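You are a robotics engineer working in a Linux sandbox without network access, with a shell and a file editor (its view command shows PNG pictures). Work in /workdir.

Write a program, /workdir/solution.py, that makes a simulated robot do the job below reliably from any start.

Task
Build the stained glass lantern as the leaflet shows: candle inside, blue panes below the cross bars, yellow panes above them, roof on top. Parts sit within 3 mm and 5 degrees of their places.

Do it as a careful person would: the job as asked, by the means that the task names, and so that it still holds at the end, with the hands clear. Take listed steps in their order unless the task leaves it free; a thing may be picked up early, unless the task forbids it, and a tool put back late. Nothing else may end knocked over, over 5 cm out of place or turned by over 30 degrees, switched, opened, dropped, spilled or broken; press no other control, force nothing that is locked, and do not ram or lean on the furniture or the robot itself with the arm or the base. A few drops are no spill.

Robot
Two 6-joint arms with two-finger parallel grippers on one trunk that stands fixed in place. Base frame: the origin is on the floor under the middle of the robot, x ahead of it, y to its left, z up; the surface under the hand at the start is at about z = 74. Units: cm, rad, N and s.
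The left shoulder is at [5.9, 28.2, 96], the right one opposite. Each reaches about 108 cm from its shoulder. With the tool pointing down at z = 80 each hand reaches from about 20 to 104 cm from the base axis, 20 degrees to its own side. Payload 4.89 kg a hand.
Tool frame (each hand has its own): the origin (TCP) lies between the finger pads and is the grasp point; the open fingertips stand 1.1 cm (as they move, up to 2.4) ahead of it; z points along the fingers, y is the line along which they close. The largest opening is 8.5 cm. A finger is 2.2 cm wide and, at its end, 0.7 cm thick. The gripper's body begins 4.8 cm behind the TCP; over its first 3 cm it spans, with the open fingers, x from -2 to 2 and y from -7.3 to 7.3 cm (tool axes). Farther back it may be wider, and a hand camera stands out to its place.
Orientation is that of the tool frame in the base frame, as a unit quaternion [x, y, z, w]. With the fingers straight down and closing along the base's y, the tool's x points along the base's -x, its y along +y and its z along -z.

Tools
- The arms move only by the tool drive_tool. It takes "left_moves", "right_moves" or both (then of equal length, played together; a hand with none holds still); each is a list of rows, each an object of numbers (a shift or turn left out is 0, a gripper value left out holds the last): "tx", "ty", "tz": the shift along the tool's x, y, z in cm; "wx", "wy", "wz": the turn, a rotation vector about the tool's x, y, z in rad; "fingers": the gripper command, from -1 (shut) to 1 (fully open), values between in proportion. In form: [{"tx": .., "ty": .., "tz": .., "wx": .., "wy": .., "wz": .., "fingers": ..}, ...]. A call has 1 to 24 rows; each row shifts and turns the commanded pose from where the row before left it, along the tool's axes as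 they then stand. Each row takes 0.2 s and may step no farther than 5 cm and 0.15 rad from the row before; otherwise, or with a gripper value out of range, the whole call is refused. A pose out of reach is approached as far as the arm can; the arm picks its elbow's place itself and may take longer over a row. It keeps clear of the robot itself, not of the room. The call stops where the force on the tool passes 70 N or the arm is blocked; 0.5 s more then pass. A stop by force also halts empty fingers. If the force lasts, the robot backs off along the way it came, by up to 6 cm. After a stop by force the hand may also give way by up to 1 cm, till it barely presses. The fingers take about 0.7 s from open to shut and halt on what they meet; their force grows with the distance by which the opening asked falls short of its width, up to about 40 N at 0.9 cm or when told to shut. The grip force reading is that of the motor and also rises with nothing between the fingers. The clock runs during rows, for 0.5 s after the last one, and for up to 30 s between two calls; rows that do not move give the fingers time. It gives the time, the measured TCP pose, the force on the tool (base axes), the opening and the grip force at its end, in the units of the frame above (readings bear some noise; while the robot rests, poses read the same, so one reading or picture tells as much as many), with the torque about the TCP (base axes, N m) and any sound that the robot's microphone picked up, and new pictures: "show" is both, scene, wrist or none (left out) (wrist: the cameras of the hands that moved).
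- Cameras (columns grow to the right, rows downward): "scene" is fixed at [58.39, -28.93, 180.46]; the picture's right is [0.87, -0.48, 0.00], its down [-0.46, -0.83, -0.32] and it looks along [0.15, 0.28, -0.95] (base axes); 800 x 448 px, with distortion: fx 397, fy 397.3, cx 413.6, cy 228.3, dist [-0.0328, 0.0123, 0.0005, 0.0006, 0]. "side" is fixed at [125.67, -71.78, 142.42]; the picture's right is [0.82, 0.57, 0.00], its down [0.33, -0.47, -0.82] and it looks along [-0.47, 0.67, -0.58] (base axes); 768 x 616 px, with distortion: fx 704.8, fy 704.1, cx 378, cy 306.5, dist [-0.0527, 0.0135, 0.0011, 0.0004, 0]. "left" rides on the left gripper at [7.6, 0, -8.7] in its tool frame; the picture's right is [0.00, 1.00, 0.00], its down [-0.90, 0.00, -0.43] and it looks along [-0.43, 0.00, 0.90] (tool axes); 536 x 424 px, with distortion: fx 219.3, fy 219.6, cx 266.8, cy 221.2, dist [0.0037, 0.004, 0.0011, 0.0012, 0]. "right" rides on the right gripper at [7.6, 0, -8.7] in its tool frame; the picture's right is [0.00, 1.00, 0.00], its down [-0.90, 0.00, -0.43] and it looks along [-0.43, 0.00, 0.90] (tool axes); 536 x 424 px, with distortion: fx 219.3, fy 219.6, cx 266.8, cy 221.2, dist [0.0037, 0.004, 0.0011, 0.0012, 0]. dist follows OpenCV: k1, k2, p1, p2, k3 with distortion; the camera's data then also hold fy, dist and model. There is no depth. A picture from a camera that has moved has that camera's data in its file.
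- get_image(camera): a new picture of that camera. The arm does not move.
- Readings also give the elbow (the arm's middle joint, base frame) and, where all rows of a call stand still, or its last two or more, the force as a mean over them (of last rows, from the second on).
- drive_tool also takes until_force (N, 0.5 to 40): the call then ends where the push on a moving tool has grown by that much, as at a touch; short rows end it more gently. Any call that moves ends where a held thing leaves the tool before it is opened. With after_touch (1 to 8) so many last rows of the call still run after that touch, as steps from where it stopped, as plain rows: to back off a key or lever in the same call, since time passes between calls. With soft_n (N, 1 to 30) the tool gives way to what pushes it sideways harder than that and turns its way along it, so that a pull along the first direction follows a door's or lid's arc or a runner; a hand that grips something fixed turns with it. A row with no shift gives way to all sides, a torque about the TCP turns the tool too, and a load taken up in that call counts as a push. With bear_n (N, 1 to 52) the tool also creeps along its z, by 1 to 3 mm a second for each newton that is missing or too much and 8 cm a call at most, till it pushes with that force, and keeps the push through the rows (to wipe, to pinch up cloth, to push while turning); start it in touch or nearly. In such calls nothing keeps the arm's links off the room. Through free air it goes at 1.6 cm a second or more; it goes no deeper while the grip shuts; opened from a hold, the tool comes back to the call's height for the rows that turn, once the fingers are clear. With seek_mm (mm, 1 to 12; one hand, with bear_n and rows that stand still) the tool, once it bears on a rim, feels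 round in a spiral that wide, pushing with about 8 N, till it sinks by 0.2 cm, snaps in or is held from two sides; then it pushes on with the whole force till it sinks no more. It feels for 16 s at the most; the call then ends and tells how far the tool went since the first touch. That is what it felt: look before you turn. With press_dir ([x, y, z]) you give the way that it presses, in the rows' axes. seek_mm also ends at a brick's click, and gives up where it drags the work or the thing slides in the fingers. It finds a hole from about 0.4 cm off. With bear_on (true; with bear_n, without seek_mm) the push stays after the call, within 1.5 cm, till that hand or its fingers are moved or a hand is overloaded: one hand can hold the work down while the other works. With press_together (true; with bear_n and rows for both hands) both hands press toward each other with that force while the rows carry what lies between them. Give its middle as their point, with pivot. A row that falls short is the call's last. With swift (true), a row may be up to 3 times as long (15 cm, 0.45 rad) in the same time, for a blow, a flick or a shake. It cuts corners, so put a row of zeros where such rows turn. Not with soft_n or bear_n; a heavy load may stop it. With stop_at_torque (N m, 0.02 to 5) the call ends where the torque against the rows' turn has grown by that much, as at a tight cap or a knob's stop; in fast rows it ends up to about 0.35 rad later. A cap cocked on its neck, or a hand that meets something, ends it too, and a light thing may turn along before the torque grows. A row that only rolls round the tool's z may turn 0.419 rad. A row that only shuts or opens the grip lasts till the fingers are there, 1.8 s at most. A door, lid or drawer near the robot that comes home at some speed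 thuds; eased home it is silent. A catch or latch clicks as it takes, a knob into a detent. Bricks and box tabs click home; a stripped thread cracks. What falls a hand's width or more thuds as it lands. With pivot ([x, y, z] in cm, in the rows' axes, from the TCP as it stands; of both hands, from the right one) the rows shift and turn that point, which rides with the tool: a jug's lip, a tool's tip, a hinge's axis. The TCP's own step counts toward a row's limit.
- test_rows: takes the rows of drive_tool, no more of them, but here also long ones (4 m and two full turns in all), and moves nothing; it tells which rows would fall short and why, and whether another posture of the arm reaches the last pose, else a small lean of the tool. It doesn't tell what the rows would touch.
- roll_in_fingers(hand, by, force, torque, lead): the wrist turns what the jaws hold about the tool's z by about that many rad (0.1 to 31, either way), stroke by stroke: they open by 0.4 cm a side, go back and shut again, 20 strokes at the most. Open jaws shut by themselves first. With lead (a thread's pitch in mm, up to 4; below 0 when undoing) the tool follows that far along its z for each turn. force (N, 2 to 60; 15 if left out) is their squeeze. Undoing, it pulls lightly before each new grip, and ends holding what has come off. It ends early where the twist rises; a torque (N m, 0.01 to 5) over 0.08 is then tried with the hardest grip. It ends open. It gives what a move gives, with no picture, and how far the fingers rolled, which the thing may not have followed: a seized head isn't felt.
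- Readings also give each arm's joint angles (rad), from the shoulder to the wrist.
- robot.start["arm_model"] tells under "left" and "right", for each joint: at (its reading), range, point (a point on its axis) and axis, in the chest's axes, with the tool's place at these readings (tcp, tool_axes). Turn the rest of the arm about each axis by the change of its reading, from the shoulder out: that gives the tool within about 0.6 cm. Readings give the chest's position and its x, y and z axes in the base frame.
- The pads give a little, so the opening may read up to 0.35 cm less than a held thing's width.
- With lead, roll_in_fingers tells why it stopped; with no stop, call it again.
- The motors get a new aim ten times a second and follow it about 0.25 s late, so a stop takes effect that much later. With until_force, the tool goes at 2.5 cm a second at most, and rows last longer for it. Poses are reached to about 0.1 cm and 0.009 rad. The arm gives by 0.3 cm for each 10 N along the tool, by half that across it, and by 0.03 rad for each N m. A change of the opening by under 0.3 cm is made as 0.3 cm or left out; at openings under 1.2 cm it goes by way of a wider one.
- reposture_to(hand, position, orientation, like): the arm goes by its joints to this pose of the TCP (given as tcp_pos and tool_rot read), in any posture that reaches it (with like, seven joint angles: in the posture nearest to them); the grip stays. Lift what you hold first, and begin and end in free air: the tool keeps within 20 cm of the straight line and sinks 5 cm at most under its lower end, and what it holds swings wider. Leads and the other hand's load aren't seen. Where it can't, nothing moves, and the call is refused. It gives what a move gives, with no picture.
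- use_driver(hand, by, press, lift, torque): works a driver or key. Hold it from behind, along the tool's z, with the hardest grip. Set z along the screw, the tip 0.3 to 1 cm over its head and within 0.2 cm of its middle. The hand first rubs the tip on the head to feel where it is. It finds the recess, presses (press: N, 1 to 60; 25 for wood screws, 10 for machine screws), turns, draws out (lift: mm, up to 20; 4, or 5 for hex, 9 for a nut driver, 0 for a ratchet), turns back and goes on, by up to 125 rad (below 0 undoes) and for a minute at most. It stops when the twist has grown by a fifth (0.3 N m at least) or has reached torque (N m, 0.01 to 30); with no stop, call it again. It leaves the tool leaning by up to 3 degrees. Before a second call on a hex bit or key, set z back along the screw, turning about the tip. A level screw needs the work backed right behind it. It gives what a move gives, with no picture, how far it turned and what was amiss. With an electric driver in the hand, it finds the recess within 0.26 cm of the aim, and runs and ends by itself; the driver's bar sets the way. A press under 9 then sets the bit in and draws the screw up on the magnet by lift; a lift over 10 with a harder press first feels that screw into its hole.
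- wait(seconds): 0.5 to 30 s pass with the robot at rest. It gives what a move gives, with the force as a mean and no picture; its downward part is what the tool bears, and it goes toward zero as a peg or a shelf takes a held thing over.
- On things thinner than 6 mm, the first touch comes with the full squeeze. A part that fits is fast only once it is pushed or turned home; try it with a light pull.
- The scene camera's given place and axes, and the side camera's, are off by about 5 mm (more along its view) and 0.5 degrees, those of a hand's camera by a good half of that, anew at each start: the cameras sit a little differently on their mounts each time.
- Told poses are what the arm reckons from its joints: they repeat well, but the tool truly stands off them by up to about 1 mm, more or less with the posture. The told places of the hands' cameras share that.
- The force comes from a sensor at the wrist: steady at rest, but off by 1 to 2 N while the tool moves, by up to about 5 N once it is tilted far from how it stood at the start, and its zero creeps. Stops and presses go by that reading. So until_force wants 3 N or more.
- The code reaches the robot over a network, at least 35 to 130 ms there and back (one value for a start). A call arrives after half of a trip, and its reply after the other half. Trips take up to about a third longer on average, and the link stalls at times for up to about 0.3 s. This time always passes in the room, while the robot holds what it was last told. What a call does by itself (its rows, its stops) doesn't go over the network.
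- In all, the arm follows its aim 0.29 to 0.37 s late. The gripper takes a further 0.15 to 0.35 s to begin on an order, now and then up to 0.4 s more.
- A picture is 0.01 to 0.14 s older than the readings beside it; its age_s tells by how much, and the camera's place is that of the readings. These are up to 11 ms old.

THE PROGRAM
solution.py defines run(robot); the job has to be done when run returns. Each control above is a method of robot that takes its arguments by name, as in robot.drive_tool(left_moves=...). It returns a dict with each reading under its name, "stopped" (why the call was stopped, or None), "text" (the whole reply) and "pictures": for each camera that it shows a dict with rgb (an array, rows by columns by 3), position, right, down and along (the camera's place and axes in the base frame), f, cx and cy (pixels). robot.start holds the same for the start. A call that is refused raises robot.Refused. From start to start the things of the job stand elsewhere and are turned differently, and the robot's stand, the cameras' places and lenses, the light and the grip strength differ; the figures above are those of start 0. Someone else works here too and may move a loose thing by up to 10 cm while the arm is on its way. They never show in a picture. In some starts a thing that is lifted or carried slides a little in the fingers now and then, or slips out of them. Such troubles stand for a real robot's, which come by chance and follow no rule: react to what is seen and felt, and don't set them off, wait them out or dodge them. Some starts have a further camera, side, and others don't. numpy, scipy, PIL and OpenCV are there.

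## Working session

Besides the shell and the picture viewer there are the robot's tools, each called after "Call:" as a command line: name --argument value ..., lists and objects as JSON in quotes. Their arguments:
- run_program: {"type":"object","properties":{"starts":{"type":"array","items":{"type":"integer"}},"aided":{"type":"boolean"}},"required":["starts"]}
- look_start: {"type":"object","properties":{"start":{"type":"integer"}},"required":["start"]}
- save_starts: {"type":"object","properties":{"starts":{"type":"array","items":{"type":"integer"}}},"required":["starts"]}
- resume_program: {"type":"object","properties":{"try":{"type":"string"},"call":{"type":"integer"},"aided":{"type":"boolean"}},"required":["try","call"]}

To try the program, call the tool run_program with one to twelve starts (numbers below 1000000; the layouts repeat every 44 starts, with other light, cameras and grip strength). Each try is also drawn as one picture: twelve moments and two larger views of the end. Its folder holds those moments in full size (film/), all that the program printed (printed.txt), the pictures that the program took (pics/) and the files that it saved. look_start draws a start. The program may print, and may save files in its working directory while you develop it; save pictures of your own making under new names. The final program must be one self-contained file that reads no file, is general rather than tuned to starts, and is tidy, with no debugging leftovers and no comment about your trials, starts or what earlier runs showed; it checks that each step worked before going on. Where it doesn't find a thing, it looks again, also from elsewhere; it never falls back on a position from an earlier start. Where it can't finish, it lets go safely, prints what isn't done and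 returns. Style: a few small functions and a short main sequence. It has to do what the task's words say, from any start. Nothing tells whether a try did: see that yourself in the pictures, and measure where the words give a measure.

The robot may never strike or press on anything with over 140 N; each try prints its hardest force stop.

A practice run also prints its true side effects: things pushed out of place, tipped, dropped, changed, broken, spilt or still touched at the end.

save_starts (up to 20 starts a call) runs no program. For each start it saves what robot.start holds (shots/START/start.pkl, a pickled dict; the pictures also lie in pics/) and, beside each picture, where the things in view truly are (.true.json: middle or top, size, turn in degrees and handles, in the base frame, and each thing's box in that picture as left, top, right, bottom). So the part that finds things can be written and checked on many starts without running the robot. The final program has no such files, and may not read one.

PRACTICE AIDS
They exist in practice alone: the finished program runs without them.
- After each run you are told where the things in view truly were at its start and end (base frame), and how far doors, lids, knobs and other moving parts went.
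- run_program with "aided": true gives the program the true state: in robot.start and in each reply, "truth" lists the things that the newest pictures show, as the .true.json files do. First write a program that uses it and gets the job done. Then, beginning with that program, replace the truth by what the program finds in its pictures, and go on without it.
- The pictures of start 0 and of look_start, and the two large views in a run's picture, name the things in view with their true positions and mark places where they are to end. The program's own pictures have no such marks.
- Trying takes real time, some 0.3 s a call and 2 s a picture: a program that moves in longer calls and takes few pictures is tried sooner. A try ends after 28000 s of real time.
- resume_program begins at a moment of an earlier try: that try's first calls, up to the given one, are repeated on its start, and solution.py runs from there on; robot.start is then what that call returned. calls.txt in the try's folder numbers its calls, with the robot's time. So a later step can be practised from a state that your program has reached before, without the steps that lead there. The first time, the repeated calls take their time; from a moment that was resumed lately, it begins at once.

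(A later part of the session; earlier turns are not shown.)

```bash
cd /workdir; sed -n 85,200p runs/017_start83/out.txt | cut -c1-220
```

```text
75 155s c37    drive r [ 83.9  -21.24  84.18] miss [0.035 0.008 0.331] F [0.3 0.4 1.6] w 2.0 STOP
75 155s c37   pressed candle left 0.03 4 [0.3 0.4 1.6] [ERR [-0.018  0.022 -0.   ]]
77 156s c37   seated candle [ERR [-0.018  0.022 -0.   ]]
79 161s c37    drive l [ 55.35  21.09 100.12] miss [0.15  0.191 0.12 ] F [ 0.3  0.2 -0.9] w 8.51 
79 161s c37 install post [ 72.11 -48.82  82.1 ] to [-3.8 -3.8  0.8]
82 168s c38    grip right 3.2 -> 3.2 F [-0.2  0.7  0.1]
83 168s c38     best_fit [0.554 0.514 0.514 0.372 0.514]
83 168s c38   locate post s 0.55 0.64 at [ 72.18 -48.81  82.1 ] moved [0.071 0.008 0.   ] 0.001 [ERR [ 0.077 -0.014  0.   ]]
84 170s c38    settle miss [-0.077 -0.026  0.05 ] 0
85 173s c38    drive r [ 72.11 -48.88  87.86] miss [-0.067 -0.066 -0.04 ] F [0.  0.3 0.2] w 3.2 
86 174s c38    grip right 0 -> 1.4 F [-0.2  0.7  0.7]
91 185s c39     best_fit [0.496 0.456 0.373 0.45  0.217]
91 185s c39   locate foot s 0.50 0.50 at [ 83.54 -21.33  75.6 ] moved [-0.07   0.018 -0.   ] -0.005 [ERR [ 0.036 -0.134 -0.   ]]
92 185s c39     best_fit [0.458 0.313 0.334 0.365 0.286]
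92 185s c39   side s 0.46 [ 0.013 -0.073  0.326]
92 185s c40     best_fit [0.414 0.326 0.24  0.22  0.338 0.258 0.324 0.322 0.253]
92 185s c40   gauge post s 0.41 [ 0.089 -0.025 -0.005] [-0.001] right [ERR [0.07 0.04 1.75]]
92 185s c40   measure post [ERR [0.06 0.03 1.74]] [ERR [ 0.044 -0.088 -0.   ]]
95 191s c40    settle miss [ 0.048 -0.022  0.053] 2
96 193s c40    drive r [ 85.33 -26.32  89.84] miss [-0.01  0.01  2.66] F [-0.6 -0.2  0.6] w 1.4 STOP
96 193s c40   lowered post left 1.76 of 2.40 [0 0] 4 [-0.6 -0.2  0.6]
97 195s c40    drive r [ 85.32 -26.33  89.84] miss [-0.02  0.    2.66] F [-0.5 -0.1  1. ] w 1.4 STOP
97 195s c40   lowered post left 1.76 of 2.40 [0 0] 8 [-0.5 -0.1  1. ]
98 196s c40    drive r [ 85.4  -26.33  89.83] miss [0.06 0.   2.65] F [-0.3 -0.7  0.6] w 1.4 STOP
98 196s c40   lowered post left 1.75 of 2.40 [0 0] 16 [-0.3 -0.7  0.6]
101 200s c40    settle miss [-0.009  0.017 -0.048] 1
102 203s c40    drive r [ 85.17 -26.26  89.8 ] miss [ 0.01 -0.01  2.62] F [0.  0.4 1. ] w 1.4 STOP
102 203s c40   lowered post left 1.72 of 2.40 [0.2 0] 4 [0.  0.4 1. ]
103 204s c40    drive r [ 85.17 -26.26  89.8 ] miss [ 0.01 -0.01  2.62] F [-0.1  0.3  1.9] w 1.4 STOP
103 204s c40   lowered post left 1.72 of 2.40 [0.2 0] 8 [-0.1  0.3  1.9]
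104 206s c40    drive r [ 85.2  -26.25  89.8 ] miss [ 0.04 -0.    2.62] F [0.3 0.3 0.8] w 1.4 STOP
104 206s c40   lowered post left 1.72 of 2.40 [0.2 0] 16 [0.3 0.3 0.8]
107 210s c40    settle miss [-0.001 -0.043 -0.046] 1
108 212s c40    drive r [ 85.54 -26.35  89.83] miss [0.02 0.07 2.65] F [-0.6  0.4  0.6] w 1.4 STOP
108 212s c40   lowered post left 1.75 of 2.40 [-0.2 0] 4 [-0.6  0.4  0.6]
109 214s c40    drive r [ 85.54 -26.35  89.83] miss [0.02 0.07 2.65] F [-0.4  0.4  1.2] w 1.4 STOP
109 214s c40   lowered post left 1.75 of 2.40 [-0.2 0] 8 [-0.4  0.4  1.2]
110 215s c40    drive r [ 85.54 -26.34  89.82] miss [0.02 0.08 2.64] F [-0.6  0.3  1. ] w 1.4 STOP
110 215s c40   lowered post left 1.74 of 2.40 [-0.2 0] 16 [-0.6  0.3  1. ]
112 219s c40    drive r [ 85.48 -26.28  91.8 ] miss [ 0.164  0.056 -0.177] F [ 0.7  0.6 -6.7] w 1.96 
115 227s c41     best_fit [0.213 0.435 0.314 0.435 0.246]
115 227s c41   locate foot s 0.44 0.48 at [ 83.88 -21.2   75.6 ] moved [ 0.223 -0.263  0.   ] 0.058 [ERR [ 0.077 -0.1   -0.   ]]
116 227s c41     best_fit [0.489 0.205 0.228 0.095 0.45 ]
116 227s c41   side s 0.49 [-0.018 -0.13   0.172]
116 227s c42     best_fit [0.208 0.348 0.259 0.353 0.355 0.251 0.346 0.352 0.22 ]
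116 227s c42   gauge post s 0.36 [-0.274 -0.002 -0.801] [-0.029] right 
116 227s c42   measure post  [ERR [ 0.076 -0.088 -0.   ]]
118 230s c42     best_fit [0.509 0.469 0.443 0.31  0.218]
118 230s c42   locate foot s 0.51 0.53 at [ 83.87 -21.19  75.6 ] moved [-0.004  0.003  0.   ] 0.001 [ERR [ 0.072 -0.09  -0.   ]]
121 235s c42    settle miss [0.026 0.004 0.033] 2
122 236s c42    drive r [ 85.82 -25.96  89.99] miss [0.08 0.06 3.6 ] F [-0.2  0.2  0.4] w 1.4 STOP
122 236s c42   lowered post left 2.70 of 2.40 [0 0] 4 [-0.2  0.2  0.4]
123 238s c42    drive r [ 85.82 -25.96  89.99] miss [0.08 0.06 3.6 ] F [-0.2  0.3  0.9] w 1.4 STOP
123 238s c42   lowered post left 2.70 of 2.40 [0 0] 8 [-0.2  0.3  0.9]
127 243s c42    settle miss [-0.021 -0.052 -0.018] 2
128 245s c42    drive r [ 85.83 -25.85  90.  ] miss [ 0.02 -0.01  3.61] F [-0.2 -2.2  0.6] w 1.4 STOP
128 245s c42   lowered post left 2.71 of 2.40 [0 0.2] 4 [-0.2 -2.2  0.6]
129 246s c42    drive r [ 85.82 -25.86  90.  ] miss [ 0.01 -0.02  3.61] F [ 0.1 -1.2  0.1] w 1.4 STOP
129 246s c42   lowered post left 2.71 of 2.40 [0 0.2] 8 [ 0.1 -1.2  0.1]
134 252s c42    settle miss [0.029 0.046 0.064] 3
135 254s c42    drive r [ 85.7  -26.14  90.02] miss [0.04 0.07 3.63] F [0.3 2.1 0.5] w 1.4 STOP
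135 254s c42   lowered post left 2.73 of 2.40 [0 -0.2] 4 [0.3 2.1 0.5]
136 256s c42    drive r [ 85.7  -26.17  90.02] miss [0.04 0.04 3.63] F [0.  1.8 0.7] w 1.4 STOP
136 256s c42   lowered post left 2.73 of 2.40 [0 -0.2] 8 [0.  1.8 0.7]
138 258s c42    drive r [ 85.33 -25.9   90.54] miss [ 0.011 -0.05   0.337] F [ 2.3 -0.5  4.8] w 1.4 
139 259s c42    drive r [ 85.34 -25.91  90.53] miss [ 0.021 -0.06   0.327] F [ 1.8 -1.1 10.3] w 1.4 
141 262s c42    settle miss [ 0.057 -0.052  0.146] 3
142 263s c42    drive r [ 85.41 -25.91  90.34] miss [ 0.09 -0.06  3.94] F [0.9 0.3 1. ] w 1.4 STOP
142 263s c42   lowered post left 3.04 of 2.40 [0.45 0] 4 [0.9 0.3 1. ]
143 265s c42    drive r [ 85.43 -25.9   90.12] miss [ 0.11 -0.05  3.72] F [ 1.4  0.  -1. ] w 1.4 STOP
143 265s c42   lowered post left 2.82 of 2.40 [0.45 0] 8 [ 1.4  0.  -1. ]
145 267s c42    drive r [ 86.09 -26.14  90.38] miss [-0.061  0.051  0.208] F [-3.8  1.4  3.8] w 1.4 
146 269s c42    drive r [ 86.08 -26.12  90.37] miss [-0.071  0.071  0.198] F [-4.7  1.1  8.2] w 1.4 
147 270s c42    settle miss [-0.016  0.037  0.178] 2
148 271s c42    drive r [ 86.12 -26.13  90.34] miss [-0.03  0.06  3.97] F [-5.4  2.3  1.5] w 1.4 STOP
148 271s c42   lowered post left 3.07 of 2.40 [-0.45 0] 4 [-5.4  2.3  1.5]
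149 273s c42    drive r [ 86.1  -26.16  90.36] miss [-0.05  0.03  3.99] F [-4.6  2.9  1.4] w 1.4 STOP
149 273s c42   lowered post left 3.09 of 2.40 [-0.45 0] 8 [-4.6  2.9  1.4]
153 284s c44    drive l [ 84.34 -14.79  91.21] miss [-0.313 -0.033  0.035] F [-0.8 -0.5  1.8] w 8.51 
154 284s c44     best_fit [0.494 0.454 0.422 0.302 0.193]
154 284s c44   locate foot s 0.49 0.49 at [ 83.85 -21.21  75.6 ] moved [-0.024  0.008 -0.   ] 0.000 [ERR [ 0.055 -0.11  -0.   ]]
155 284s c45     best_fit [0.466 0.364 0.348 0.379 0.315]
155 284s c45   side s 0.47 [-0.006 -0.06   0.239]
155 284s c45     best_fit [0.426 0.516 0.439 0.477 0.519 0.429 0.522 0.429 0.516]
155 284s c45   gauge post s 0.52 [0.1  0.01 1.43] [0.022] right [ERR [-0.01 -0.03  1.26]]
155 284s c45   measure post [ERR [-0.01 -0.04  1.27]] [ERR [ 0.052 -0.103 -0.   ]]
159 291s c45    settle miss [ 0.07  -0.012 -0.037] 3
160 294s c45    drive r [ 85.8  -26.04  90.  ] miss [0.02 0.03 2.2 ] F [0.3 0.  0.4] w 1.4 STOP
160 294s c45   lowered post left 1.30 of 2.40 [0 0] 4 [0.3 0.  0.4]
161 295s c45    drive r [ 85.8  -26.03  90.  ] miss [0.02 0.04 2.2 ] F [0.1 0.  0.8] w 1.4 STOP
161 295s c45   lowered post left 1.30 of 2.40 [0 0] 8 [0.1 0.  0.8]
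162 296s c45    drive r [ 85.81 -26.02  90.  ] miss [0.03 0.05 2.2 ] F [ 0.3 -0.2  0.7] w 1.4 STOP
162 296s c45   lowered post left 1.30 of 2.40 [0 0] 16 [ 0.3 -0.2  0.7]
166 302s c45    settle miss [-0.021 -0.023  0.04 ] 2
167 305s c45    drive r [ 85.58 -25.8   89.99] miss [-0.09  0.01  2.19] F [-0.6 -1.4  1.8] w 1.4 STOP
167 305s c45   lowered post left 1.29 of 2.40 [0.2 0.2] 4 [-0.6 -1.4  1.8]
168 306s c45    drive r [ 85.59 -25.82  89.99] miss [-0.08 -0.01  2.19] F [-0.4 -1.1  1.4] w 1.4 STOP
168 306s c45   lowered post left 1.29 of 2.40 [0.2 0.2] 8 [-0.4 -1.1  1.4]
169 308s c45    drive r [ 85.63 -25.81  89.99] miss [-0.04  0.    2.19] F [-0.1 -1.1  1.5] w 1.4 STOP
169 308s c45   lowered post left 1.29 of 2.40 [0.2 0.2] 16 [-0.1 -1.1  1.5]
170 309s c45    grip right 2.4 -> 2.44 F [0.1 0.5 0.1]
172 312s c45    grip right 0 -> 0.0 F [-0.3  0.1 -0.2]
173 317s c46    drive r [ 85.61 -25.73  92.2 ] miss [-0.062  0.088  0.768] F [0.  0.3 1.3] w 0.0 STOP
173 317s c46   pressed post left 0.02 4 [0.  0.3 1.3] [ERR [ 0.037 -0.055  0.   ]]
175 319s c46   seated post [ERR [ 0.037 -0.055  0.   ]]
177 323s c46    drive l [ 55.19  21.1  100.37] miss [-0.01   0.201  0.37 ] F [ 0.6 -0.4 -0.4] w 8.51 
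177 323s c46 install post [ 71.91 -55.61  82.1 ] to [ 3.8 -3.8  0.8]
178 325s c46    drive r [ 71.65 -55.52  93.2 ] miss [-0.262  0.089 -0.3  ] F [-0.1  0.2 -0.2] w 0.0 
179 327s c46    grip right 3.2 -> 3.2 F [-0.2  0.4  0.2]
180 327s c46     best_fit [0.587 0.547 0.42  0.385 0.548]
180 327s c46   locate post s 0.59 0.58 at [ 71.95 -55.59  82.1 ] moved [0.036 0.023 0.   ] 0.000 [ERR [0.049 0.013 0.   ]]
181 329s c46    settle miss [-0.019  0.017 -0.   ] 0
182 332s c46    drive r [ 71.95 -55.58  87.79] miss [ 0.001  0.007 -0.11 ] F [-0.1  0.4  0.3] w 3.2 
183 334s c46    grip right 0 -> 1.4 F [0.  0.2 0.5]
187 345s c50    drive r [ 88.59 -19.07  91.72] miss [-0.165  0.032 -0.17 ] F [-0.4  0.  -0.6] w 1.4 
188 349s c50    drive l [82.93 -6.34 84.49] miss [-0.191  0.073  0.157] F [ 0.  -0.1  3.2] w 8.51 
```

```bash
cd /workdir/dev; cat p0_head.py p1_shapes.py p2_vision.py
```

```text
"""Builds the stained glass lantern.

Every part has a small solid model. The models are found in the hand cameras' pictures, and the
same models serve to plan grips and free paths. The right hand does the assembly; the left hand
brings what lies out of its reach and watches each fit from the side. Units: cm, rad, N.
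"""
from collections import namedtuple
from contextlib import contextmanager, suppress
from functools import cached_property, lru_cache
from itertools import chain, islice, product, takewhile

import cv2
import numpy as np
from numpy.linalg import inv, norm
from scipy.ndimage import map_coordinates
from scipy.sparse.csgraph import dijkstra
from scipy.spatial.transform import Rotation

TABLE = 74.0
QUARTER = np.pi / 2
RANDOM = np.random.default_rng(0)
GREY, DARK, WHITE, BRASS, COPPER, BLUE, YELLOW, PLY, STEEL = range(9)
BLUER = {GREY: 1, DARK: 1, WHITE: 1, BRASS: -1, COPPER: -1, BLUE: 1, YELLOW: -1, PLY: 1}  # than the wood around


class Setback(Exception):
    """A step did not work out; it may be tried again."""


class Lost(Setback):
    """Something is not where it was; the table has to be looked over anew."""


# ---------------------------------------------------------------- poses and solids

def pose(place=(0, 0, 0), turn=(0, 0, 0)):
    """A pose from a place and a rotation vector, or an array of them."""
    T = np.zeros((*np.shape(turn)[:-1], 4, 4))
    T[..., :3, :3], T[..., :3, 3], T[..., 3, 3] = Rotation.from_rotvec(turn).as_matrix(), place, 1
    return T


def flat(x=0, y=0, z=0, yaw=0):
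    """An upright pose, or an array of them."""
    x, y, z, yaw = np.broadcast_arrays(x, y, z, yaw)
    c, s, zero = np.cos(yaw), np.sin(yaw), 0.0 * x
    return np.stack([c, -s, zero, x, s, c, zero, y, zero, zero, zero + 1, z, zero, zero, zero, zero + 1], -1).reshape(*x.shape, 4, 4)


def around(T, pivot, shifts, turns):
    """The pose shifted over a level grid and turned about an upright through the pivot."""
    x, y, yaw = (a.ravel() for a in np.meshgrid(shifts, shifts, turns))
    return flat(x + pivot[0], y + pivot[1], 0, yaw) @ flat(-pivot[0], -pivot[1]) @ T


def carry(T, points):
    return points @ T[:3, :3].T + T[:3, 3]


def turn_of(T):
    return Rotation.from_matrix(T[:3, :3]).as_rotvec()


def unit(v):
    return v / np.maximum(norm(v, axis=-1, keepdims=True), 1e-9)


def box(hx, hy, z0, z1, x=0, y=0, top=None, **looks):
    """A box between two heights; top = (hx, hy, x, y) gives it another upper face."""
    corners = np.array([[1, -1], [1, 1], [-1, 1], [-1, -1]])
    tx, ty, *middle = top or (hx, hy, x, y)
    return dict(low=np.c_[corners * (hx, hy) + (x, y), [z0] * 4],
                high=np.c_[corners * (tx, ty) + middle, [z1] * 4], **looks)


def drum(radius, z0, z1, sides=24, top=None, **looks):
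    a = np.arange(sides) * 2 * np.pi / sides
    circle = np.c_[np.cos(a), np.sin(a)]
    return dict(low=np.c_[radius * circle, [z0] * sides], high=np.c_[(top or radius) * circle, [z1] * sides], **looks)


class Shape:
    """Convex solids, with points along their edges and on their faces.

    A solid's "edges" names those that show well in pictures (low, high, side), "colour" its
    colour class; a "hollow" one is a recess, of which only the rim counts.
    """

    def __init__(self, *solids, step=0.4):
        planes, edges, spots = [], [], []
        for solid in solids:
            low, high, shown = solid["low"], solid["high"], solid.get("edges", "low high side")
            sides = unit(np.cross(np.roll(low, -1, 0) - low, high - low))
            up, round_ = np.array([0, 0, 1.0]), len(low) > 4
            if not solid.get("hollow"):
                normals = np.vstack([sides, up, -up])
                planes.append(np.c_[normals, (normals * np.vstack([low, high[0], low[0]])).sum(1)])
            for i, side in enumerate(sides):
                j = (i + 1) % len(low)
                for name, a, b, one, other in (("low", low[i], low[j], side, -up),
                                               ("high", high[i], high[j], 0.01 * side - up if solid.get("hollow") else side, up),
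                                               ("side", low[i], high[i], side, sides[i - 1])):
                    count = max(1 + (len(low) == 4), round(norm(b - a) / step))
                    outline = solid.get("outline", False) or (round_ and name == "side")
                    along = unit(b - a) * (-1 if np.cross(one, other) @ (b - a) < 0 else 1)
                    edges += [[*(a + (b - a) * (k + 0.5) / count), *along, *one, *other, name in shown, outline,
                               BLUER.get(solid.get("colour"), 0)] for k in range(count)]
                if "colour" in solid and i % max(1, len(low) // 8) == 0:
                    for u, v in product((0.2, 0.5, 0.8)[round_:3 - round_], (0.25, 0.7)):
                        foot, head = low[i] + u * (low[j] - low[i]), high[i] + u * (high[j] - high[i])
                        spots.append([*(foot + v * (head - foot)), *side, solid["colour"]])
                    for face, normal in ((high, up), (low, -up)):
                        spots.append([*(0.7 * face[i] + 0.3 * face.mean(0)), *normal, solid["colour"]])
        self.planes, self.starts = np.vstack(planes), np.cumsum([0] + [len(p) for p in planes[:-1]])
        self.corners = [np.vstack([s["low"], s["high"]]) for s in solids if not s.get("hollow")]
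        edges = np.array(edges)
        self.points = np.vstack([edges[:, :3], *self.corners])
        self.edges = edges[(edges[:, 12] > 0) & (self.distance(edges[:, :3]) > -0.03)]
        spots = np.array(spots).reshape(-1, 7)
        self.spots = spots[self.distance(spots[:, :3] + 0.05 * spots[:, 3:6]) > 0]
        self.middle = (self.points.min(0) + self.points.max(0)) / 2
        self.half = np.ptp(self.points, axis=0) / 2
        self.radius = norm(self.half)
        self.levers = np.sqrt(self.radius ** 2 - self.half ** 2).clip(2)

    def middles(self, poses):
        return poses[:, :3] @ np.r_[self.middle, 1]

    def marks(self, poses):
        """Numbers that tell poses apart: the middle, the extent and the up axis."""
        return np.c_[self.middles(poses), abs(poses[:, :3, :3]) @ self.half, poses[:, :3, 2]]

    def distance(self, points):
        """How far the points lie outside the shape, at least."""
        beyond = points @ self.planes[:, :3].T - self.planes[:, 3]
        return np.maximum.reduceat(beyond, self.starts, axis=1).min(1)

    def hides(self, eye, points, swell):
        """Which lines of sight from the eye to the points pass through the swollen shape."""
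        room = self.planes[:, 3] + swell - self.planes[:, :3] @ eye
        rate = (points - eye) @ self.planes[:, :3].T + 1e-12
        enter = np.maximum.reduceat(np.where(rate < 0, room / rate, 0), self.starts, axis=1)
        leave = np.minimum.reduceat(np.where(rate > 0, room / rate, 1), self.starts, axis=1)
        return ((enter < leave) & (leave * norm(points - eye, axis=1)[:, None] > 2)).any(1)

    def facing(self, edges, eyes):
        """Which edge points each eye can see, and which way round those on the outline run."""
        one, other = (eyes @ edges[:, k:k + 3].T > (edges[:, :3] * edges[:, k:k + 3]).sum(1) for k in (6, 9))
        return np.where(edges[:, 13] > 0, one ^ other, one | other), one.astype(np.float32) - other


class Thing:
    def __init__(self, name, shape, T):
        self.name, self.shape, self.T = name, shape, T

    @property
    def middle(self):
        return carry(self.T, self.shape.middle)

    @property
    def bottom(self):
        return (self.shape.points @ self.T[2, :3]).min() + self.T[2, 3]

    @property
    def top(self):
        return (self.shape.points @ self.T[2, :3]).max() + self.T[2, 3]

    def copy(self):
        return Thing(self.name, self.shape, self.T)

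    def among(self, things, within=0.6):
        """Whether one of the things is of this kind and at this place."""
        return any(thing.name == self.name and norm(thing.middle - self.middle) < within for thing in things)

    def gap(self, other, within=2.0):
        """The clearance between two things, counted up to `within`."""
        least = within
        if norm(self.middle - other.middle) < self.shape.radius + other.shape.radius + within:
            for a, b in ((self, other), (other, self)):
                points = carry(inv(b.T) @ a.T, a.shape.points)
                points = points[(abs(points - b.shape.middle) < b.shape.half + within).all(1)]
                least = b.shape.distance(points).min(initial=least)
        return least


# ---------------------------------------------------------------- the parts and the gripper

CORNERS = [(3.8, 3.8), (-3.8, 3.8), (-3.8, -3.8), (3.8, -3.8)]
SIDES = [(3.8, 0, QUARTER), (0, 3.8, 0), (-3.8, 0, QUARTER), (0, -3.8, 0)]
FLOOR = 0.6
PANE_SLOTS = list(product((-7.8, -2.6, 2.6, 7.8), (0, 9.2)))
POST_SLOTS = list(product((-6, 1), (-10.8, -4)))

FOOT = Shape(box(5.8, 5.8, 0, 0.7, edges="high", colour=DARK),
             *[box(1.13, 1.13, 0.7, 3.0, x, y, edges="side") for x, y in CORNERS],
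             *[box(half, half, 2, z, x, y, edges="high", hollow=True) for x, y in CORNERS for half, z in ((1.13, 3.2), (0.71, 3.05))],
             *[box(*((0.8, 2.67) if x else (2.67, 0.8)), 0.7, 3.14, x, y, edges="high") for x, y, _ in SIDES],
             drum(2.54, 0.7, 3.2, 32, edges="high"), drum(2.06, 2, 3.2, 32, edges="high", hollow=True))
SLEEVE = Shape(drum(2.0, 0, 2.8, colour=BRASS), drum(1.74, 2, 2.8, edges="high", hollow=True))
CANDLE = Shape(drum(1.69, 0, 4.6, colour=WHITE), drum(0.4, 4.6, 5.2, 8, edges=""), drum(0.4, 5.2, 6.4, 8, 0.05, edges="side"))
POST = Shape(box(0.7, 0.7, 0, 15, colour=STEEL),
             *[box(*half, 0, 15, edges="side") for half in ((0.701, 0.24), (0.24, 0.701))])
BAR = Shape(box(2.9, 0.45, 0, 1.0, colour=GREY), *[box(0.29, 0.15, 0, 1.0, x, outline=True) for x in (-3.16, 3.16)], step=0.3)
PANES = {colour: Shape(box(3.45, 0.15, 0, 5.4, outline=True, colour=colour)) for colour in (BLUE, YELLOW)}
ROOF = Shape(box(4.9, 4.9, 0, 1.15, edges=""), box(5.42, 5.42, 1.15, 4.0, top=(0.9, 0.9, 0, 0), edges="low side", colour=COPPER),
             drum(1.1, 4.0, 6.6, edges="high"))
TRAY = Shape(box(10.1, 13.6, 0, FLOOR, edges=""), box(10.1, 13.6, 0, 0.75, edges="high", colour=PLY, hollow=True),
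             *[box(0.2, 14, 0, 0.95, x, 0, edges="") for x in (-10.3, 10.3)],
             *[box(10.1, 0.2, 0, 0.95, 0, y, edges="") for y in (-13.8, 13.8)], step=0.6)
PLATE, TOWER = Shape(box(5.8, 5.8, 0, 0.8)), Shape(box(4.6, 4.6, 0, 16))
PANE_HOLDER = Shape(box(3.85, 0.5, 0, 1.4, edges="high side"))
POST_HOLDER = Shape(box(1.19, 1.19, 0, 2.05, edges="high side"), box(0.77, 0.77, 1, 2.05, edges="high", hollow=True))


def tips(opening):
    """How far the fingertips stand ahead of the TCP."""
    return np.interp(opening, [0, 1.5, 3, 4.5, 6, 7.3, 8.5], [2.4, 2.4, 2.33, 2.17, 1.9, 1.55, 1.1])


@lru_cache(None)
def gripper(opening):
    end, solids = tips(opening), []
    for side in (-1, 1):
        pad = side * opening / 2
        solids += [box(1.1, 0.35, end - 0.7, end, 0, pad + side * 0.35),
                   box(1.1, 0.68, end - 3.75, end - 0.7, 0, pad + side * 0.68),
                   box(1.5, 1.55, end - 4.4, end - 3.4, 0, pad + side * 1.55, top=(1.45, 0.7, 0, pad + side * 0.7)),
                   box(2.0, 3.3, -7.0, end - 4.4, 0, side * (3.2 + opening / 10), top=(2.0, 1.6, 0, pad + side * 1.6))]
    return Shape(*solids, box(2.0, 6.5, -9, -7), box(2.0, 4.0, -7, -4.8), drum(3.8, -18, -8.5, 8), drum(5.4, -30, -18, 8),
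                 box(1.4, 1.7, -12.7, -8.7, -3.9), box(3.2, 1.7, -13, -8.4, 6.9), step=0.8)


# ---------------------------------------------------------------- seeing

def ramp(value, none, full):
    return np.clip((value - none) / (full - none), 0, 1)


def slopes_of(image):
    return [cv2.Sobel(image, cv2.CV_32F, *order) / 8 for order in ((1, 0), (0, 1))]


class View:
    """One picture of a hand camera, freed of distortion, with the camera's pose."""

    def __init__(self, picture, arm, hands):
        self.arm, self.hands = arm, hands
        axes = Rotation.from_matrix(np.transpose([picture[k] for k in ("right", "down", "along")]))
        self.told = pose(picture["position"], axes.as_rotvec())
        self.T = self.told @ arm.mount
        self.focal = np.array([picture["f"], picture.get("fy", picture["f"])])
        self.centre = np.array([picture["cx"], picture["cy"]]) - 0.5
        K = np.diag([*self.focal, 1.0])
        K[:2, 2] = self.centre
        self.size = np.array(picture["rgb"].shape[1::-1])
        maps = cv2.initUndistortRectifyMap(K, np.array(picture.get("dist", [0.0] * 5)), None, K, tuple(self.size), cv2.CV_32FC1)
        self.rgb = cv2.remap(picture["rgb"].astype(np.float32), *maps, cv2.INTER_CUBIC, borderMode=cv2.BORDER_REPLICATE).clip(0, 255)

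    def pixels(self, points):
        local = (points - self.T[:3, 3]) @ self.T[:3, :3]
        return local[..., :2] / np.maximum(local[..., 2:], 0.5) * self.focal + self.centre

    def within(self, pixels, border=4):
        return ((pixels > border) & (pixels < self.size - 1 - border)).all(-1)

    @cached_property
    def smooth(self):
        return cv2.GaussianBlur(np.sqrt(self.rgb + 10), (0, 0), 0.6)

    @cached_property
    def lines(self):
        """At each pixel: how surely an edge passes (a vector at twice its angle), and where it gets bluer."""
        gx, gy = slopes_of(self.smooth)
        xx, yy, xy = (cv2.GaussianBlur((a * b).sum(2), (0, 0), 0.7) for a, b in ((gx, gx), (gy, gy), (gx, gy)))
        bluer = np.dstack(slopes_of(cv2.GaussianBlur(self.tints[..., 1], (0, 0), 0.8)))
        crest = (xx + yy) / (cv2.dilate(xx + yy, np.ones((3, 3))) + 1e-6)
        return np.dstack([np.dstack([xx - yy, 2 * xy]) * (crest ** 2 / (xx + yy + 0.06))[..., None],
                          bluer / np.sqrt((bluer ** 2).sum(2, keepdims=True) + 0.0002)])

    @cached_property
    def tints(self):
        """Redness, blueness and brightness at each pixel."""
        red, green, blue = cv2.split(np.log(cv2.GaussianBlur(self.rgb, (0, 0), 1) + 8))
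        return np.dstack([red - green, blue - green, green])

    def table_tint(self):
        points = np.array(list(product(np.arange(68, 104.0), np.arange(-56, 28.0), [TABLE])))
        u, v = self.pixels(points).T.astype(int).clip(0, self.size[:, None] - 1)
        return np.median(self.tints[v, u][self.uncovered([])[v, u] > 0], axis=0)

    @cached_property
    def colours(self):
        """How well each pixel suits each colour class, judged against the table's wood."""
        red, blue, light = cv2.split(self.tints - np.float32([*self.arm.wood, 0]))
        off_wood = np.hypot(red, blue)[:self.size[1] * 2 // 3]
        light = light - np.median(light[:len(off_wood)][off_wood < max(0.06, np.percentile(off_wood, 5))])
        rust = red + blue / 2
        return np.dstack([ramp(blue - 0.3 * light.clip(0, 0.3), -0.05, 0.15) * ramp(blue, 0.45, 0.35),
                          ramp(light, 0, -0.5) * ramp(blue, -0.15, 0.1) * ramp(blue, 0.45, 0.35),
                          ramp(light, -0.3, 0.45) * ramp(blue, 0.03, 0.2),
                          ramp(blue, -0.2, -0.45) * ramp(light, 0.2, -0.2) * ramp(rust, 0.12, 0),
                          ramp(rust, 0.06, 0.18) * ramp(blue, 0.2, 0.05),
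                          ramp(blue, 0.3, 0.5),
                          ramp(blue, -0.15, -0.35) * ramp(light, -0.7, -0.3) * ramp(rust, 0.05, -0.05),
                          ramp(red, -0.02, -0.07) * ramp(light, -0.2, 0.15) * ramp(blue, 0.45, 0.35),
                          ramp(blue, -0.25, 0.2) * ramp(blue, 0.45, 0.35)])

    def uncovered(self, things):
        """1 where neither a hand nor one of the things fills the picture."""
        mask = np.zeros(self.size[::-1], np.float32)
        mask[3:-3, 3:-3] = 1
        for thing in [*things, *self.hands]:
            for corners in thing.shape.corners[thing.name in ("tray", "surroundings"):]:
                points = carry(thing.T, corners)
                if ((points - self.T[:3, 3]) @ self.T[:3, 2]).min() > 1:
                    outline = cv2.convexHull(self.pixels(points).round().astype(np.int32))
                    cv2.polylines(cv2.fillConvexPoly(mask, outline, 0), [outline], True, 0, 3)
        return mask

    def edges_of(self, thing, things):
        """The thing's edge points in plain sight and their directions, in the base frame."""
        eye, shape = self.T[:3, 3], thing.shape
        edges = shape.edges[shape.facing(shape.edges, carry(inv(thing.T), eye))[0]]
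        points = carry(thing.T, edges[:, :3])
        seen = self.within(self.pixels(points), 7)
        others = [other for other in {thing, *things, *self.hands} if other.name != "surroundings"] * int(seen.any())
        sight = thing.middle - eye
        for other in others:
            aside = other.middle - eye
            aside -= sight * min(max(aside @ sight / (sight @ sight), 0), 1)
            if seen.any() and norm(aside) < other.shape.radius + shape.radius:
                swell = 0.15 if other in self.hands else -0.03
                back = inv(other.T)
                seen[seen] = ~other.shape.hides(carry(back, eye), carry(back, points[seen]), swell)
        return points[seen], edges[seen, 3:6] @ thing.T[:3, :3].T

    def match(self, points, directions, radius):
        """Looks across each edge point for the picture's edge: offsets, weights and slopes."""
        at = self.pixels(points)
        along = unit(self.pixels(points + 0.01 * directions) - at)
        across = along[:, ::-1] * (1, -1)
        steps = np.arange(-radius - 0.75, radius + 0.8, 0.25)
        grid = at[:, None, None] + steps[:, None, None] * across[:, None, None] + [[-1], [0], [1]] * along[:, None, None]
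        profile = np.stack([map_coordinates(self.smooth[..., c], [grid[..., 1], grid[..., 0]], order=1, mode="nearest")
                            for c in range(3)], -1).mean(2)
        rise = norm(profile[:, 4:] - profile[:, :-4], axis=2)
        before, here, after, steps = rise[:, :-2], rise[:, 1:-1], rise[:, 2:], steps[3:-3]
        crests = np.where((here >= before) & (here >= after), here, 0)
        best = np.arange(len(at)), np.argmax(crests * np.exp(-0.5 * (steps / radius) ** 2), 1)
        bend = np.minimum(before[best] - 2 * here[best] + after[best], -1e-6)
        offsets = steps[best[1]] + 0.125 * np.clip((before[best] - after[best]) / bend, -1, 1)
        slopes = np.stack([((self.pixels(points + 0.01 * axis) - at) * across).sum(1) for axis in np.eye(3)], 1) / 0.01
        return offsets, np.clip(crests[best] / 0.5 - 0.2, 0, 1), slopes

    def bears_out(self, points, directions):
        """How well the picture shows an edge at each point, and one that runs in that direction."""
        offsets, weights, _ = self.match(points, directions, 1.5)
        at = self.pixels(points)
        u, v = unit(self.pixels(points + 0.01 * directions) - at).T
        cosine, sine = (map_coordinates(self.lines[..., k], at.T[::-1], order=1) for k in (0, 1))
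        return (weights * np.exp(-2 * offsets ** 2) + cosine * (v * v - u * u) - sine * 2 * u * v) / 2


class Play:
    """Room for things or cameras to move as one, with its spread along and about a frame's axes."""

    def __init__(self, members, spread, frame=None):
        self.members, self.spread, self.frame, self.moved = members, np.array(spread) + 1e-5, frame, np.zeros(6)

    def frame_of(self, member):
        return member.T if self.frame is None else self.frame


def fit(fitted, views, plays, things, radii=(3, 2, 1.5, 1.5)):
    """Moves the plays' members until the fitted things' edges lie on those in the pictures."""
    spread = np.concatenate([play.spread for play in plays])
    for radius in radii:
        rows, offsets, weights = [np.zeros((0, len(spread)))], [[]], [[]]
        for view, thing in product(views, fitted):
            points, directions = view.edges_of(thing, things)
            offset, weight, slopes = view.match(points, directions, radius)
            row = np.zeros((len(points), len(plays), 6))
            for (k, play), (member, sign) in product(enumerate(plays), ((thing, 1), (view, -1))):
                if member in play.members:
                    F = play.frame_of(member)
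                    row[:, k] += sign * np.hstack([slopes @ F[:3, :3], np.cross(points - F[:3, 3], slopes) @ F[:3, :3]])
            rows.append(row.reshape(len(points), len(spread)))
            offsets.append(offset)
            weights.append(weight)
        J, offsets, weights = np.vstack(rows), np.concatenate(offsets), np.concatenate(weights)
        moved, step = np.concatenate([play.moved for play in plays]), np.zeros(len(spread))
        for scale in (radius, radius / 2, radius / 3, radius / 3):
            JW = J.T * (weights / (1 + ((offsets - J @ step) / scale) ** 2))
            step = np.linalg.solve(JW @ J + np.diag(spread ** -2), JW @ offsets - moved / spread ** 2)
        for play, change in zip(plays, step.reshape(-1, 6)):
            play.moved = play.moved + change
            for member in play.members:
                F = play.frame_of(member)
                member.T = F @ pose(change[:3], change[3:]) @ inv(F) @ member.T


def support(shown, views, things):
    """The share of the things' visible edges that the pictures bear out."""
    shares = np.hstack([view.bears_out(*view.edges_of(thing, things)) for view, thing in product(views, shown)])
    return shares.sum() / (len(shares) + 5)


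def best_fit(group, changes, spread, frame, shown, views, things, doubt=0.04):
    """Fits things or a camera from where they are and, with some doubt, from changed places; keeps the best, and gives its support."""
    before, results = [member.T for member in group], []
    for change in [np.eye(4), *changes]:
        for member, T in zip(group, before):
            member.T = change @ T
        fit(shown, views, [Play(group, spread, frame)], things, (2, 1.5, 1.5))
        results.append((support(shown, views, things) - doubt * bool(results), [member.T for member in group]))
    DBG.note("    best_fit", np.array([r[0] for r in results]))  #D
    score, poses = max(results, key=lambda result: result[0])
    for member, T in zip(group, poses):
        member.T = T
    return score


def peaks(rating, places, count, apart):
    """Which entries rate best, of those whose places lie apart."""
    best = []
    while len(best) < count and rating.max() > -1:
        best.append(rating.argmax())
        rating = np.where(norm(places - places[best[-1]], axis=1) < apart, -1, rating)
    return best


class Search:
    """Rates poses of a shape by the edges and colours that the known things leave unexplained."""

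    def __init__(self, views, things):
        self.views, self.maps = views, {}
        self.masks = [view.uncovered(things) for view in views]

    def line_maps(self, blur):
        if blur not in self.maps:
            self.maps[blur] = [cv2.GaussianBlur(view.lines * mask[..., None], (0, 0), blur)
                               for view, mask in zip(self.views, self.masks)]
        return self.maps[blur]

    def rate(self, shape, poses, blur=0.5, edges=120):
        edges, spots = shape.edges[::1 + len(shape.edges) // edges], shape.spots[::1 + len(shape.spots) // 150]
        classes, sums = spots[:, 6].astype(int), np.zeros((6, len(poses)))
        for view, mask, lines in zip(self.views, self.masks, self.line_maps(blur)):
            chosen = np.flatnonzero(view.within(view.pixels(shape.middles(poses)), 0))
            for part in np.array_split(chosen, 1 + len(chosen) // 1500):
                M = np.float32(inv(view.T) @ poses[part])[:, :3]
                eyes = -np.einsum("kji,kj->ki", M[..., :3], M[..., 3])
                (x, y, z), at = self.project(view, M, edges)
                dx, dy, dz = np.moveaxis(M[..., :3] @ np.float32(edges[:, 3:6].T), 1, 0)
                nx, ny = y * dz - z * dy, z * dx - x * dz
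                length = np.sqrt(nx * nx + ny * ny) + 1e-6
                nx, ny, line = nx / length, ny / length, lines[at]
                seen, side = shape.facing(edges, eyes)
                weight, side, counted = seen * length / (z * z + 100), side * edges[:, 14], 0.85 * mask[at] + 0.15
                _, at = self.project(view, M, spots)
                shown = mask[at] * (unit(eyes - shape.middle) @ spots[:, 3:6].T).clip(0)
                sums[:, part] += [term.sum(1) for term in (
                    weight * (line[..., 0] * (nx * nx - ny * ny) + line[..., 1] * 2 * nx * ny), weight * counted,
                    weight * -side * (line[..., 2] * nx + line[..., 3] * ny), weight * abs(side) * counted,
                    shown * view.colours[(*at, classes)], shown)]
        edge, outline, colour = sums[0::2] / (sums[1::2] + [[0.05], [0.05], [0.5]])
        return np.sqrt(edge.clip(0) * (outline if edges[:, 14].any() else edge).clip(0)) * (0.3 + 0.7 * colour)

    @staticmethod
    def project(view, M, rows):
        x, y, z = np.moveaxis(M[..., :3] @ np.float32(rows[:, :3].T) + M[..., 3:], 1, 0)
        z = z.clip(1)
        return (x, y, z), tuple((c / z * float(view.focal[k]) + float(view.centre[k] + 0.5)).astype(np.int32).clip(0, view.size[k] - 1)
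                                for k, c in ((1, y), (0, x)))

    def best(self, shape, poses, step, tries=3):
        """The best separate matches near the given poses, which lie a step apart: [(rating, pose)]."""
        rating, middles, found = self.rate(shape, poses, 2.5 * step, 60), shape.middles(poses), []
        while len(found) < tries and rating.max(initial=0) > 0:
            T = poses[rating.argmax()]
            rating[rating.argmax()] = 0
            for fine, blur in ((step, 2.5 * step), (step / 2, 1.2), (step / 4, 0.8)):
                shifts = fine * np.arange(-2, 3)
                near = around(T, carry(T, shape.middle), shifts, shifts / shape.radius / 1.5)
                scores = self.rate(shape, near, blur)
                T = near[scores.argmax()]
            rating[(abs(carry(inv(T), middles) - shape.middle) < 1.4 * shape.half + step).all(1)] = 0
            found.append((scores.max(), T))
        return sorted(found, key=lambda match: -match[0])

    def tinted(self, colour, points):
        """How well the pictures suit a colour class at the points."""
        total, count = np.zeros(len(points)), 0.3
        for view, mask in zip(self.views, self.masks):
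            u, v = view.pixels(points).T.astype(int).clip(0, view.size[:, None] - 1)
            total, count = total + mask[v, u] * cv2.blur(view.colours[..., colour], (3, 3))[v, u], count + mask[v, u]
        return total / count
```

```bash
cd /workdir/dev; cat p3_arm.py
```

```text
# ---------------------------------------------------------------- moving

DOWN = np.diag([-1.0, 1, -1, 1])
CAMERA = np.array([7.6, 0, -8.7])
OPEN = 8.5
MARGIN = 1.3  # kept round a travelling hand
SLIDE = 0.9  # kept round its load in addition, as that may slide in the fingers


def pointing(x=0, y=0, z=0, yaw=0, lean=0):
    """A tool pose that points down and leans about its closing line."""
    return flat(x, y, z, yaw) @ DOWN @ pose(turn=(0, lean, 0))


def raised(T, height):
    return flat(z=height) @ T


def backed(T, height):
    """The tool pose so much higher, by the steepest way that keeps a thing between the open fingers."""
    return pose(height * ((0, 0, 1) - T[2, 1] * T[:3, 1]) / (1 - T[2, 1] ** 2)) @ T


def split(T):
    """A tool pose as place, swing away from straight down, and twist about the upright."""
    swing = unit(np.cross((0, 0, -1), T[:3, 2])) * np.arccos(np.clip(-T[2, 2], -1, 1))
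    upright = pose(turn=-swing) @ T @ DOWN
    return np.r_[T[:3, 3], swing[:2], np.arctan2(upright[1, 0], upright[0, 0])]


def joined(rows):
    """The tool poses that split into these rows."""
    poses = flat(*rows[:, :3].T, rows[:, 5]) @ DOWN
    poses[:, :3, :3] = Rotation.from_rotvec(rows[:, [3, 4, 4]] * (1, 1, 0)).as_matrix() @ poses[:, :3, :3]
    return list(poses)


def between(start, end, step, turn=0.13):
    """Evenly spaced tool poses after start, up to end."""
    a, b = split(start), split(end)
    count = int(max(norm((b - a)[:3]) / step, norm((b - a)[3:]) / turn)) + 1
    return joined(a + (b - a) * np.arange(1, count + 1)[:, None] / count)


class Arm:
    def __init__(self, robot, side, things):
        self.robot, self.side, self.things = robot, side, things
        model = robot.start["arm_model"][side]
        self.base = np.add(robot.start["chest position"], model["point"][0])
        self.offset = 13.3 if side == "right" else -13.3
        self.other = self.held = self.hold = None
        self.mount, self.calibrated, self.wood = np.eye(4), False, None
        self.read(robot.start)
        self.aim = self.T

    def read(self, reply):
        self.T = pose(reply[self.side + "_tcp_pos"], Rotation.from_quat(reply[self.side + "_tool_rot"]).as_rotvec())
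        self.opening, self.force = reply[self.side + "_width"], np.array(reply[self.side + "_wrist_force"])
        if self.held:
            self.held.T = self.T @ self.hold

    def hand(self, T=None, opening=None):
        opening = self.opening if opening is None else opening
        return Thing("hand", gripper(round(min(max(opening, 0), OPEN), 1)), self.T if T is None else T)

    def look(self):
        picture = self.robot.get_image(camera=self.side)["pictures"][self.side]
        view = View(picture, self, [self.hand(), self.other.hand()])
        DBG.view(view, picture)  #D
        return view

    def reaching(self, point, lean):
        """The turn about a point that leans a tool there away from the arm's base."""
        return pose(point, lean * np.cross(unit((point - self.base) * (1, 1, 0)), (0, 0, 1)))

    def joints(self, T):
        """The reach left over at this tool pose (below 0: none), and the places of the wrist's joints."""
        wrist = T[:3, 3] - 24.2 * T[:3, 2]
        x, y, _ = wrist - self.base
        heading = np.arctan2(y, x) - np.arcsin(self.offset / max(np.hypot(x, y), 14))
        across = np.array([-np.sin(heading), np.cos(heading), 0])
        link = np.cross(T[:3, 2], across)
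        elbow_side = wrist - 10 * unit(link)
        forearm = elbow_side - self.offset * across
        awkward = norm(link) < 0.4 or T[:3, 0] @ unit(link) > 0.95 or abs(split(T)[5]) > 2.6
        return -1 if awkward else 81.3 - norm(forearm - self.base), np.array([wrist, elbow_side, forearm])

    def room(self, T, opening=None, without=(), loaded=False):
        """The clearance of the arm at this tool pose, counted up to 2 cm; below 0 if out of reach."""
        spare, joints = self.joints(T)
        if spare < 0:
            return -9
        hand = self.hand(T, opening)
        movers = [(hand, 0)] + ([(Thing("load", self.held.shape, T @ self.hold), SLIDE)] if loaded and self.held else [])
        least = min(2, joints[:, 2].min() - TABLE - 8, *[mover.bottom - TABLE - slack for mover, slack in movers])
        if self.other not in without:
            other = self.other.hand()
            least = min(least, hand.gap(other, 4.5) - 2.5, movers[-1][0].gap(other),
                        norm(joints[:, None] - self.other.joints(self.other.T)[1], axis=2).min() - 14)
        for thing in self.things:
            if thing is not self.held and thing not in without and least > -0.5:
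                least = min(least, *[mover.gap(thing, 2 + slack) - slack for mover, slack in movers])
                if thing.shape.half[2] > 4:
                    least = min(least, thing.shape.distance(carry(inv(thing.T), joints)).min() - 6.5)
        return least

    def fits(self, T, opening, rise, without=(), least=0.08):
        """Whether the hand can come down to this pose from `rise` above it."""
        heights = np.r_[0, np.linspace(rise, 0, int(rise / 2.5) + 1, endpoint=False)]
        return (T[2, 2] < -0.55 and self.joints(backed(T, rise))[0] > 10 * least
                and all(self.room(backed(T, h), opening, without) > least + 0.02 * h for h in heights))

    def drive(self, poses, **options):
        """Leads the tool through the poses; tells whether it got to the last one without a stop."""
        for first in range(0, len(poses), 24):
            line = [self.aim, *poses[first:first + 24]]
            steps = [inv(a) @ b for a, b in zip(line, line[1:])]
            rows = [dict(zip(("tx", "ty", "tz", "wx", "wy", "wz"), map(float, (*s[:3, 3], *turn_of(s))))) for s in steps]
            reply = self.robot.drive_tool(**{self.side + "_moves": rows}, **options)
            self.read(reply)
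            self.aim = line[-1]
            DBG.drive(self, reply, options)  #D
            if reply["stopped"] or "out of reach" in reply["text"]:
                self.aim = self.T
                return False
        return True

    def move(self, goal, step=4.8):
        self.follow(between(self.aim, goal, step))

    def rise(self, height):
        """Goes straight up by this much, or as far as there is room."""
        least = min(0.3, self.room(self.aim)) - 0.2
        self.follow(list(takewhile(lambda T: self.room(T) > least, between(self.aim, raised(self.aim, height), 0.81))) or [self.aim])

    def follow(self, poses):
        self.drive(poses)
        self.check_hold()
        if norm(self.T[:3, 3] - poses[-1][:3, 3]) > 1:
            raise Setback(f"the {self.side} hand was stopped on its way")

    def check_hold(self):
        if self.held and self.opening < self.width - min(0.5, 0.6 * self.width):
            part, self.held = self.held, None
            self.things.remove(part)
            raise Lost(f"the {part.name} slipped out of the {self.side} hand")

    def lower(self, legs, force=4):
        """Goes down along (pose, step) legs until something is touched; gives the height left to go."""
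        poses = [self.aim]
        for goal, step in legs:
            poses += between(poses[-1], goal, step)
        aimed = poses[-1]
        if not self.drive(poses[1:], until_force=force):
            self.aim = backed(aimed, self.T[2, 3] - aimed[2, 3])
        self.check_hold()
        return self.T[2, 3] - aimed[2, 3]

    def settle(self, goal, point, within):
        """Comes down on the pose so that a point of the tool frame stands as exactly as the arm allows."""
        for _ in range(4):
            self.aim = self.T
            self.follow(between(self.aim, raised(goal, 0.4), 1.5) + between(raised(goal, 0.4), goal, 0.25))
            miss = carry(self.T, point) - carry(goal, point)
            if norm(miss[:2]) < within:
                break
        DBG.note("   settle miss", miss, _)  #D

    def grip(self, opening):
        self.read(self.robot.drive_tool(**{self.side + "_moves": [{"fingers": 2 * opening / OPEN - 1}]}))
        DBG.note("   grip", self.side, opening, "->", self.opening, "F", self.force)  #D

    def travel(self, goal, opening=None):
        """Goes to the pose by a free way; an empty hand then has the opening asked for."""
        change = 0 if self.held or opening is None else opening - self.opening
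        if change < -0.3:
            self.grip(opening)
        for T in self.route(goal):
            self.move(T, 3.5 if self.held else 4.8)
        if change > 0.3:
            self.grip(opening)

    def route(self, goal):
        """The corners of a short free way, picked from poses straight above both ends and scattered between them."""
        ends = [(T, min(MARGIN, self.room(T, loaded=True)) - 0.2) for T in (self.aim, goal)]

        def free(T):
            wanted = min(MARGIN, *[least + 0.12 * norm((T - end)[:3, 3]) for end, least in ends])
            return self.room(T, loaded=True) > max(wanted, -0.4)

        def passable(a, b):
            poses = between(a, b, 1.3, 0.12)
            return all(map(free, poses[3::4] + poses[1::4] + poses[::2]))

        if passable(self.aim, goal):
            return [goal]
        first, last = ([end, *takewhile(lambda T: self.room(T, loaded=True) > least, between(end, raised(end, 24), 2))] for end, least in ends)
        a, b = (RANDOM.choice([split(T) for T in column[:7]], 240) for column in (first, last))
        scatter = RANDOM.normal((-3, 0, 1, 0, 0, 0), (8, 8, 5, 0.1, 0.1, 0.3), (240, 6)) * RANDOM.choice((0.4, 1), (240, 1))
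        scattered = a + (b - a) * RANDOM.uniform(-0.3, 1.3, (240, 1)).clip(0, 1) + scatter
        nodes = first + last + list(filter(free, joined(scattered)))
        places = np.array([split(T) for T in nodes]) * (1, 1, 1.3, 12, 12, 6)
        cost, sure = norm(places[:, None] - places, axis=2) + 5, np.zeros((len(nodes),) * 2, bool)
        end = len(first)
        sure[:end, :end] = sure[end:end + len(last), end:end + len(last)] = True
        for _ in range(2500):
            following, way = dijkstra(cost, indices=end, return_predecessors=True)[1], [0]
            while following[way[-1]] >= 0:
                way.append(following[way[-1]])
            for i, j in zip(way, way[1:]):
                if not sure[i, j] and not passable(nodes[i], nodes[j]):
                    cost[i, j] = cost[j, i] = 0
                    break
                sure[i, j] = sure[j, i] = True
            else:
                if way[-1] == end:
                    return [nodes[i] for i in way[1:]]
                break
        raise Setback(f"the {self.side} hand finds no free way")
```

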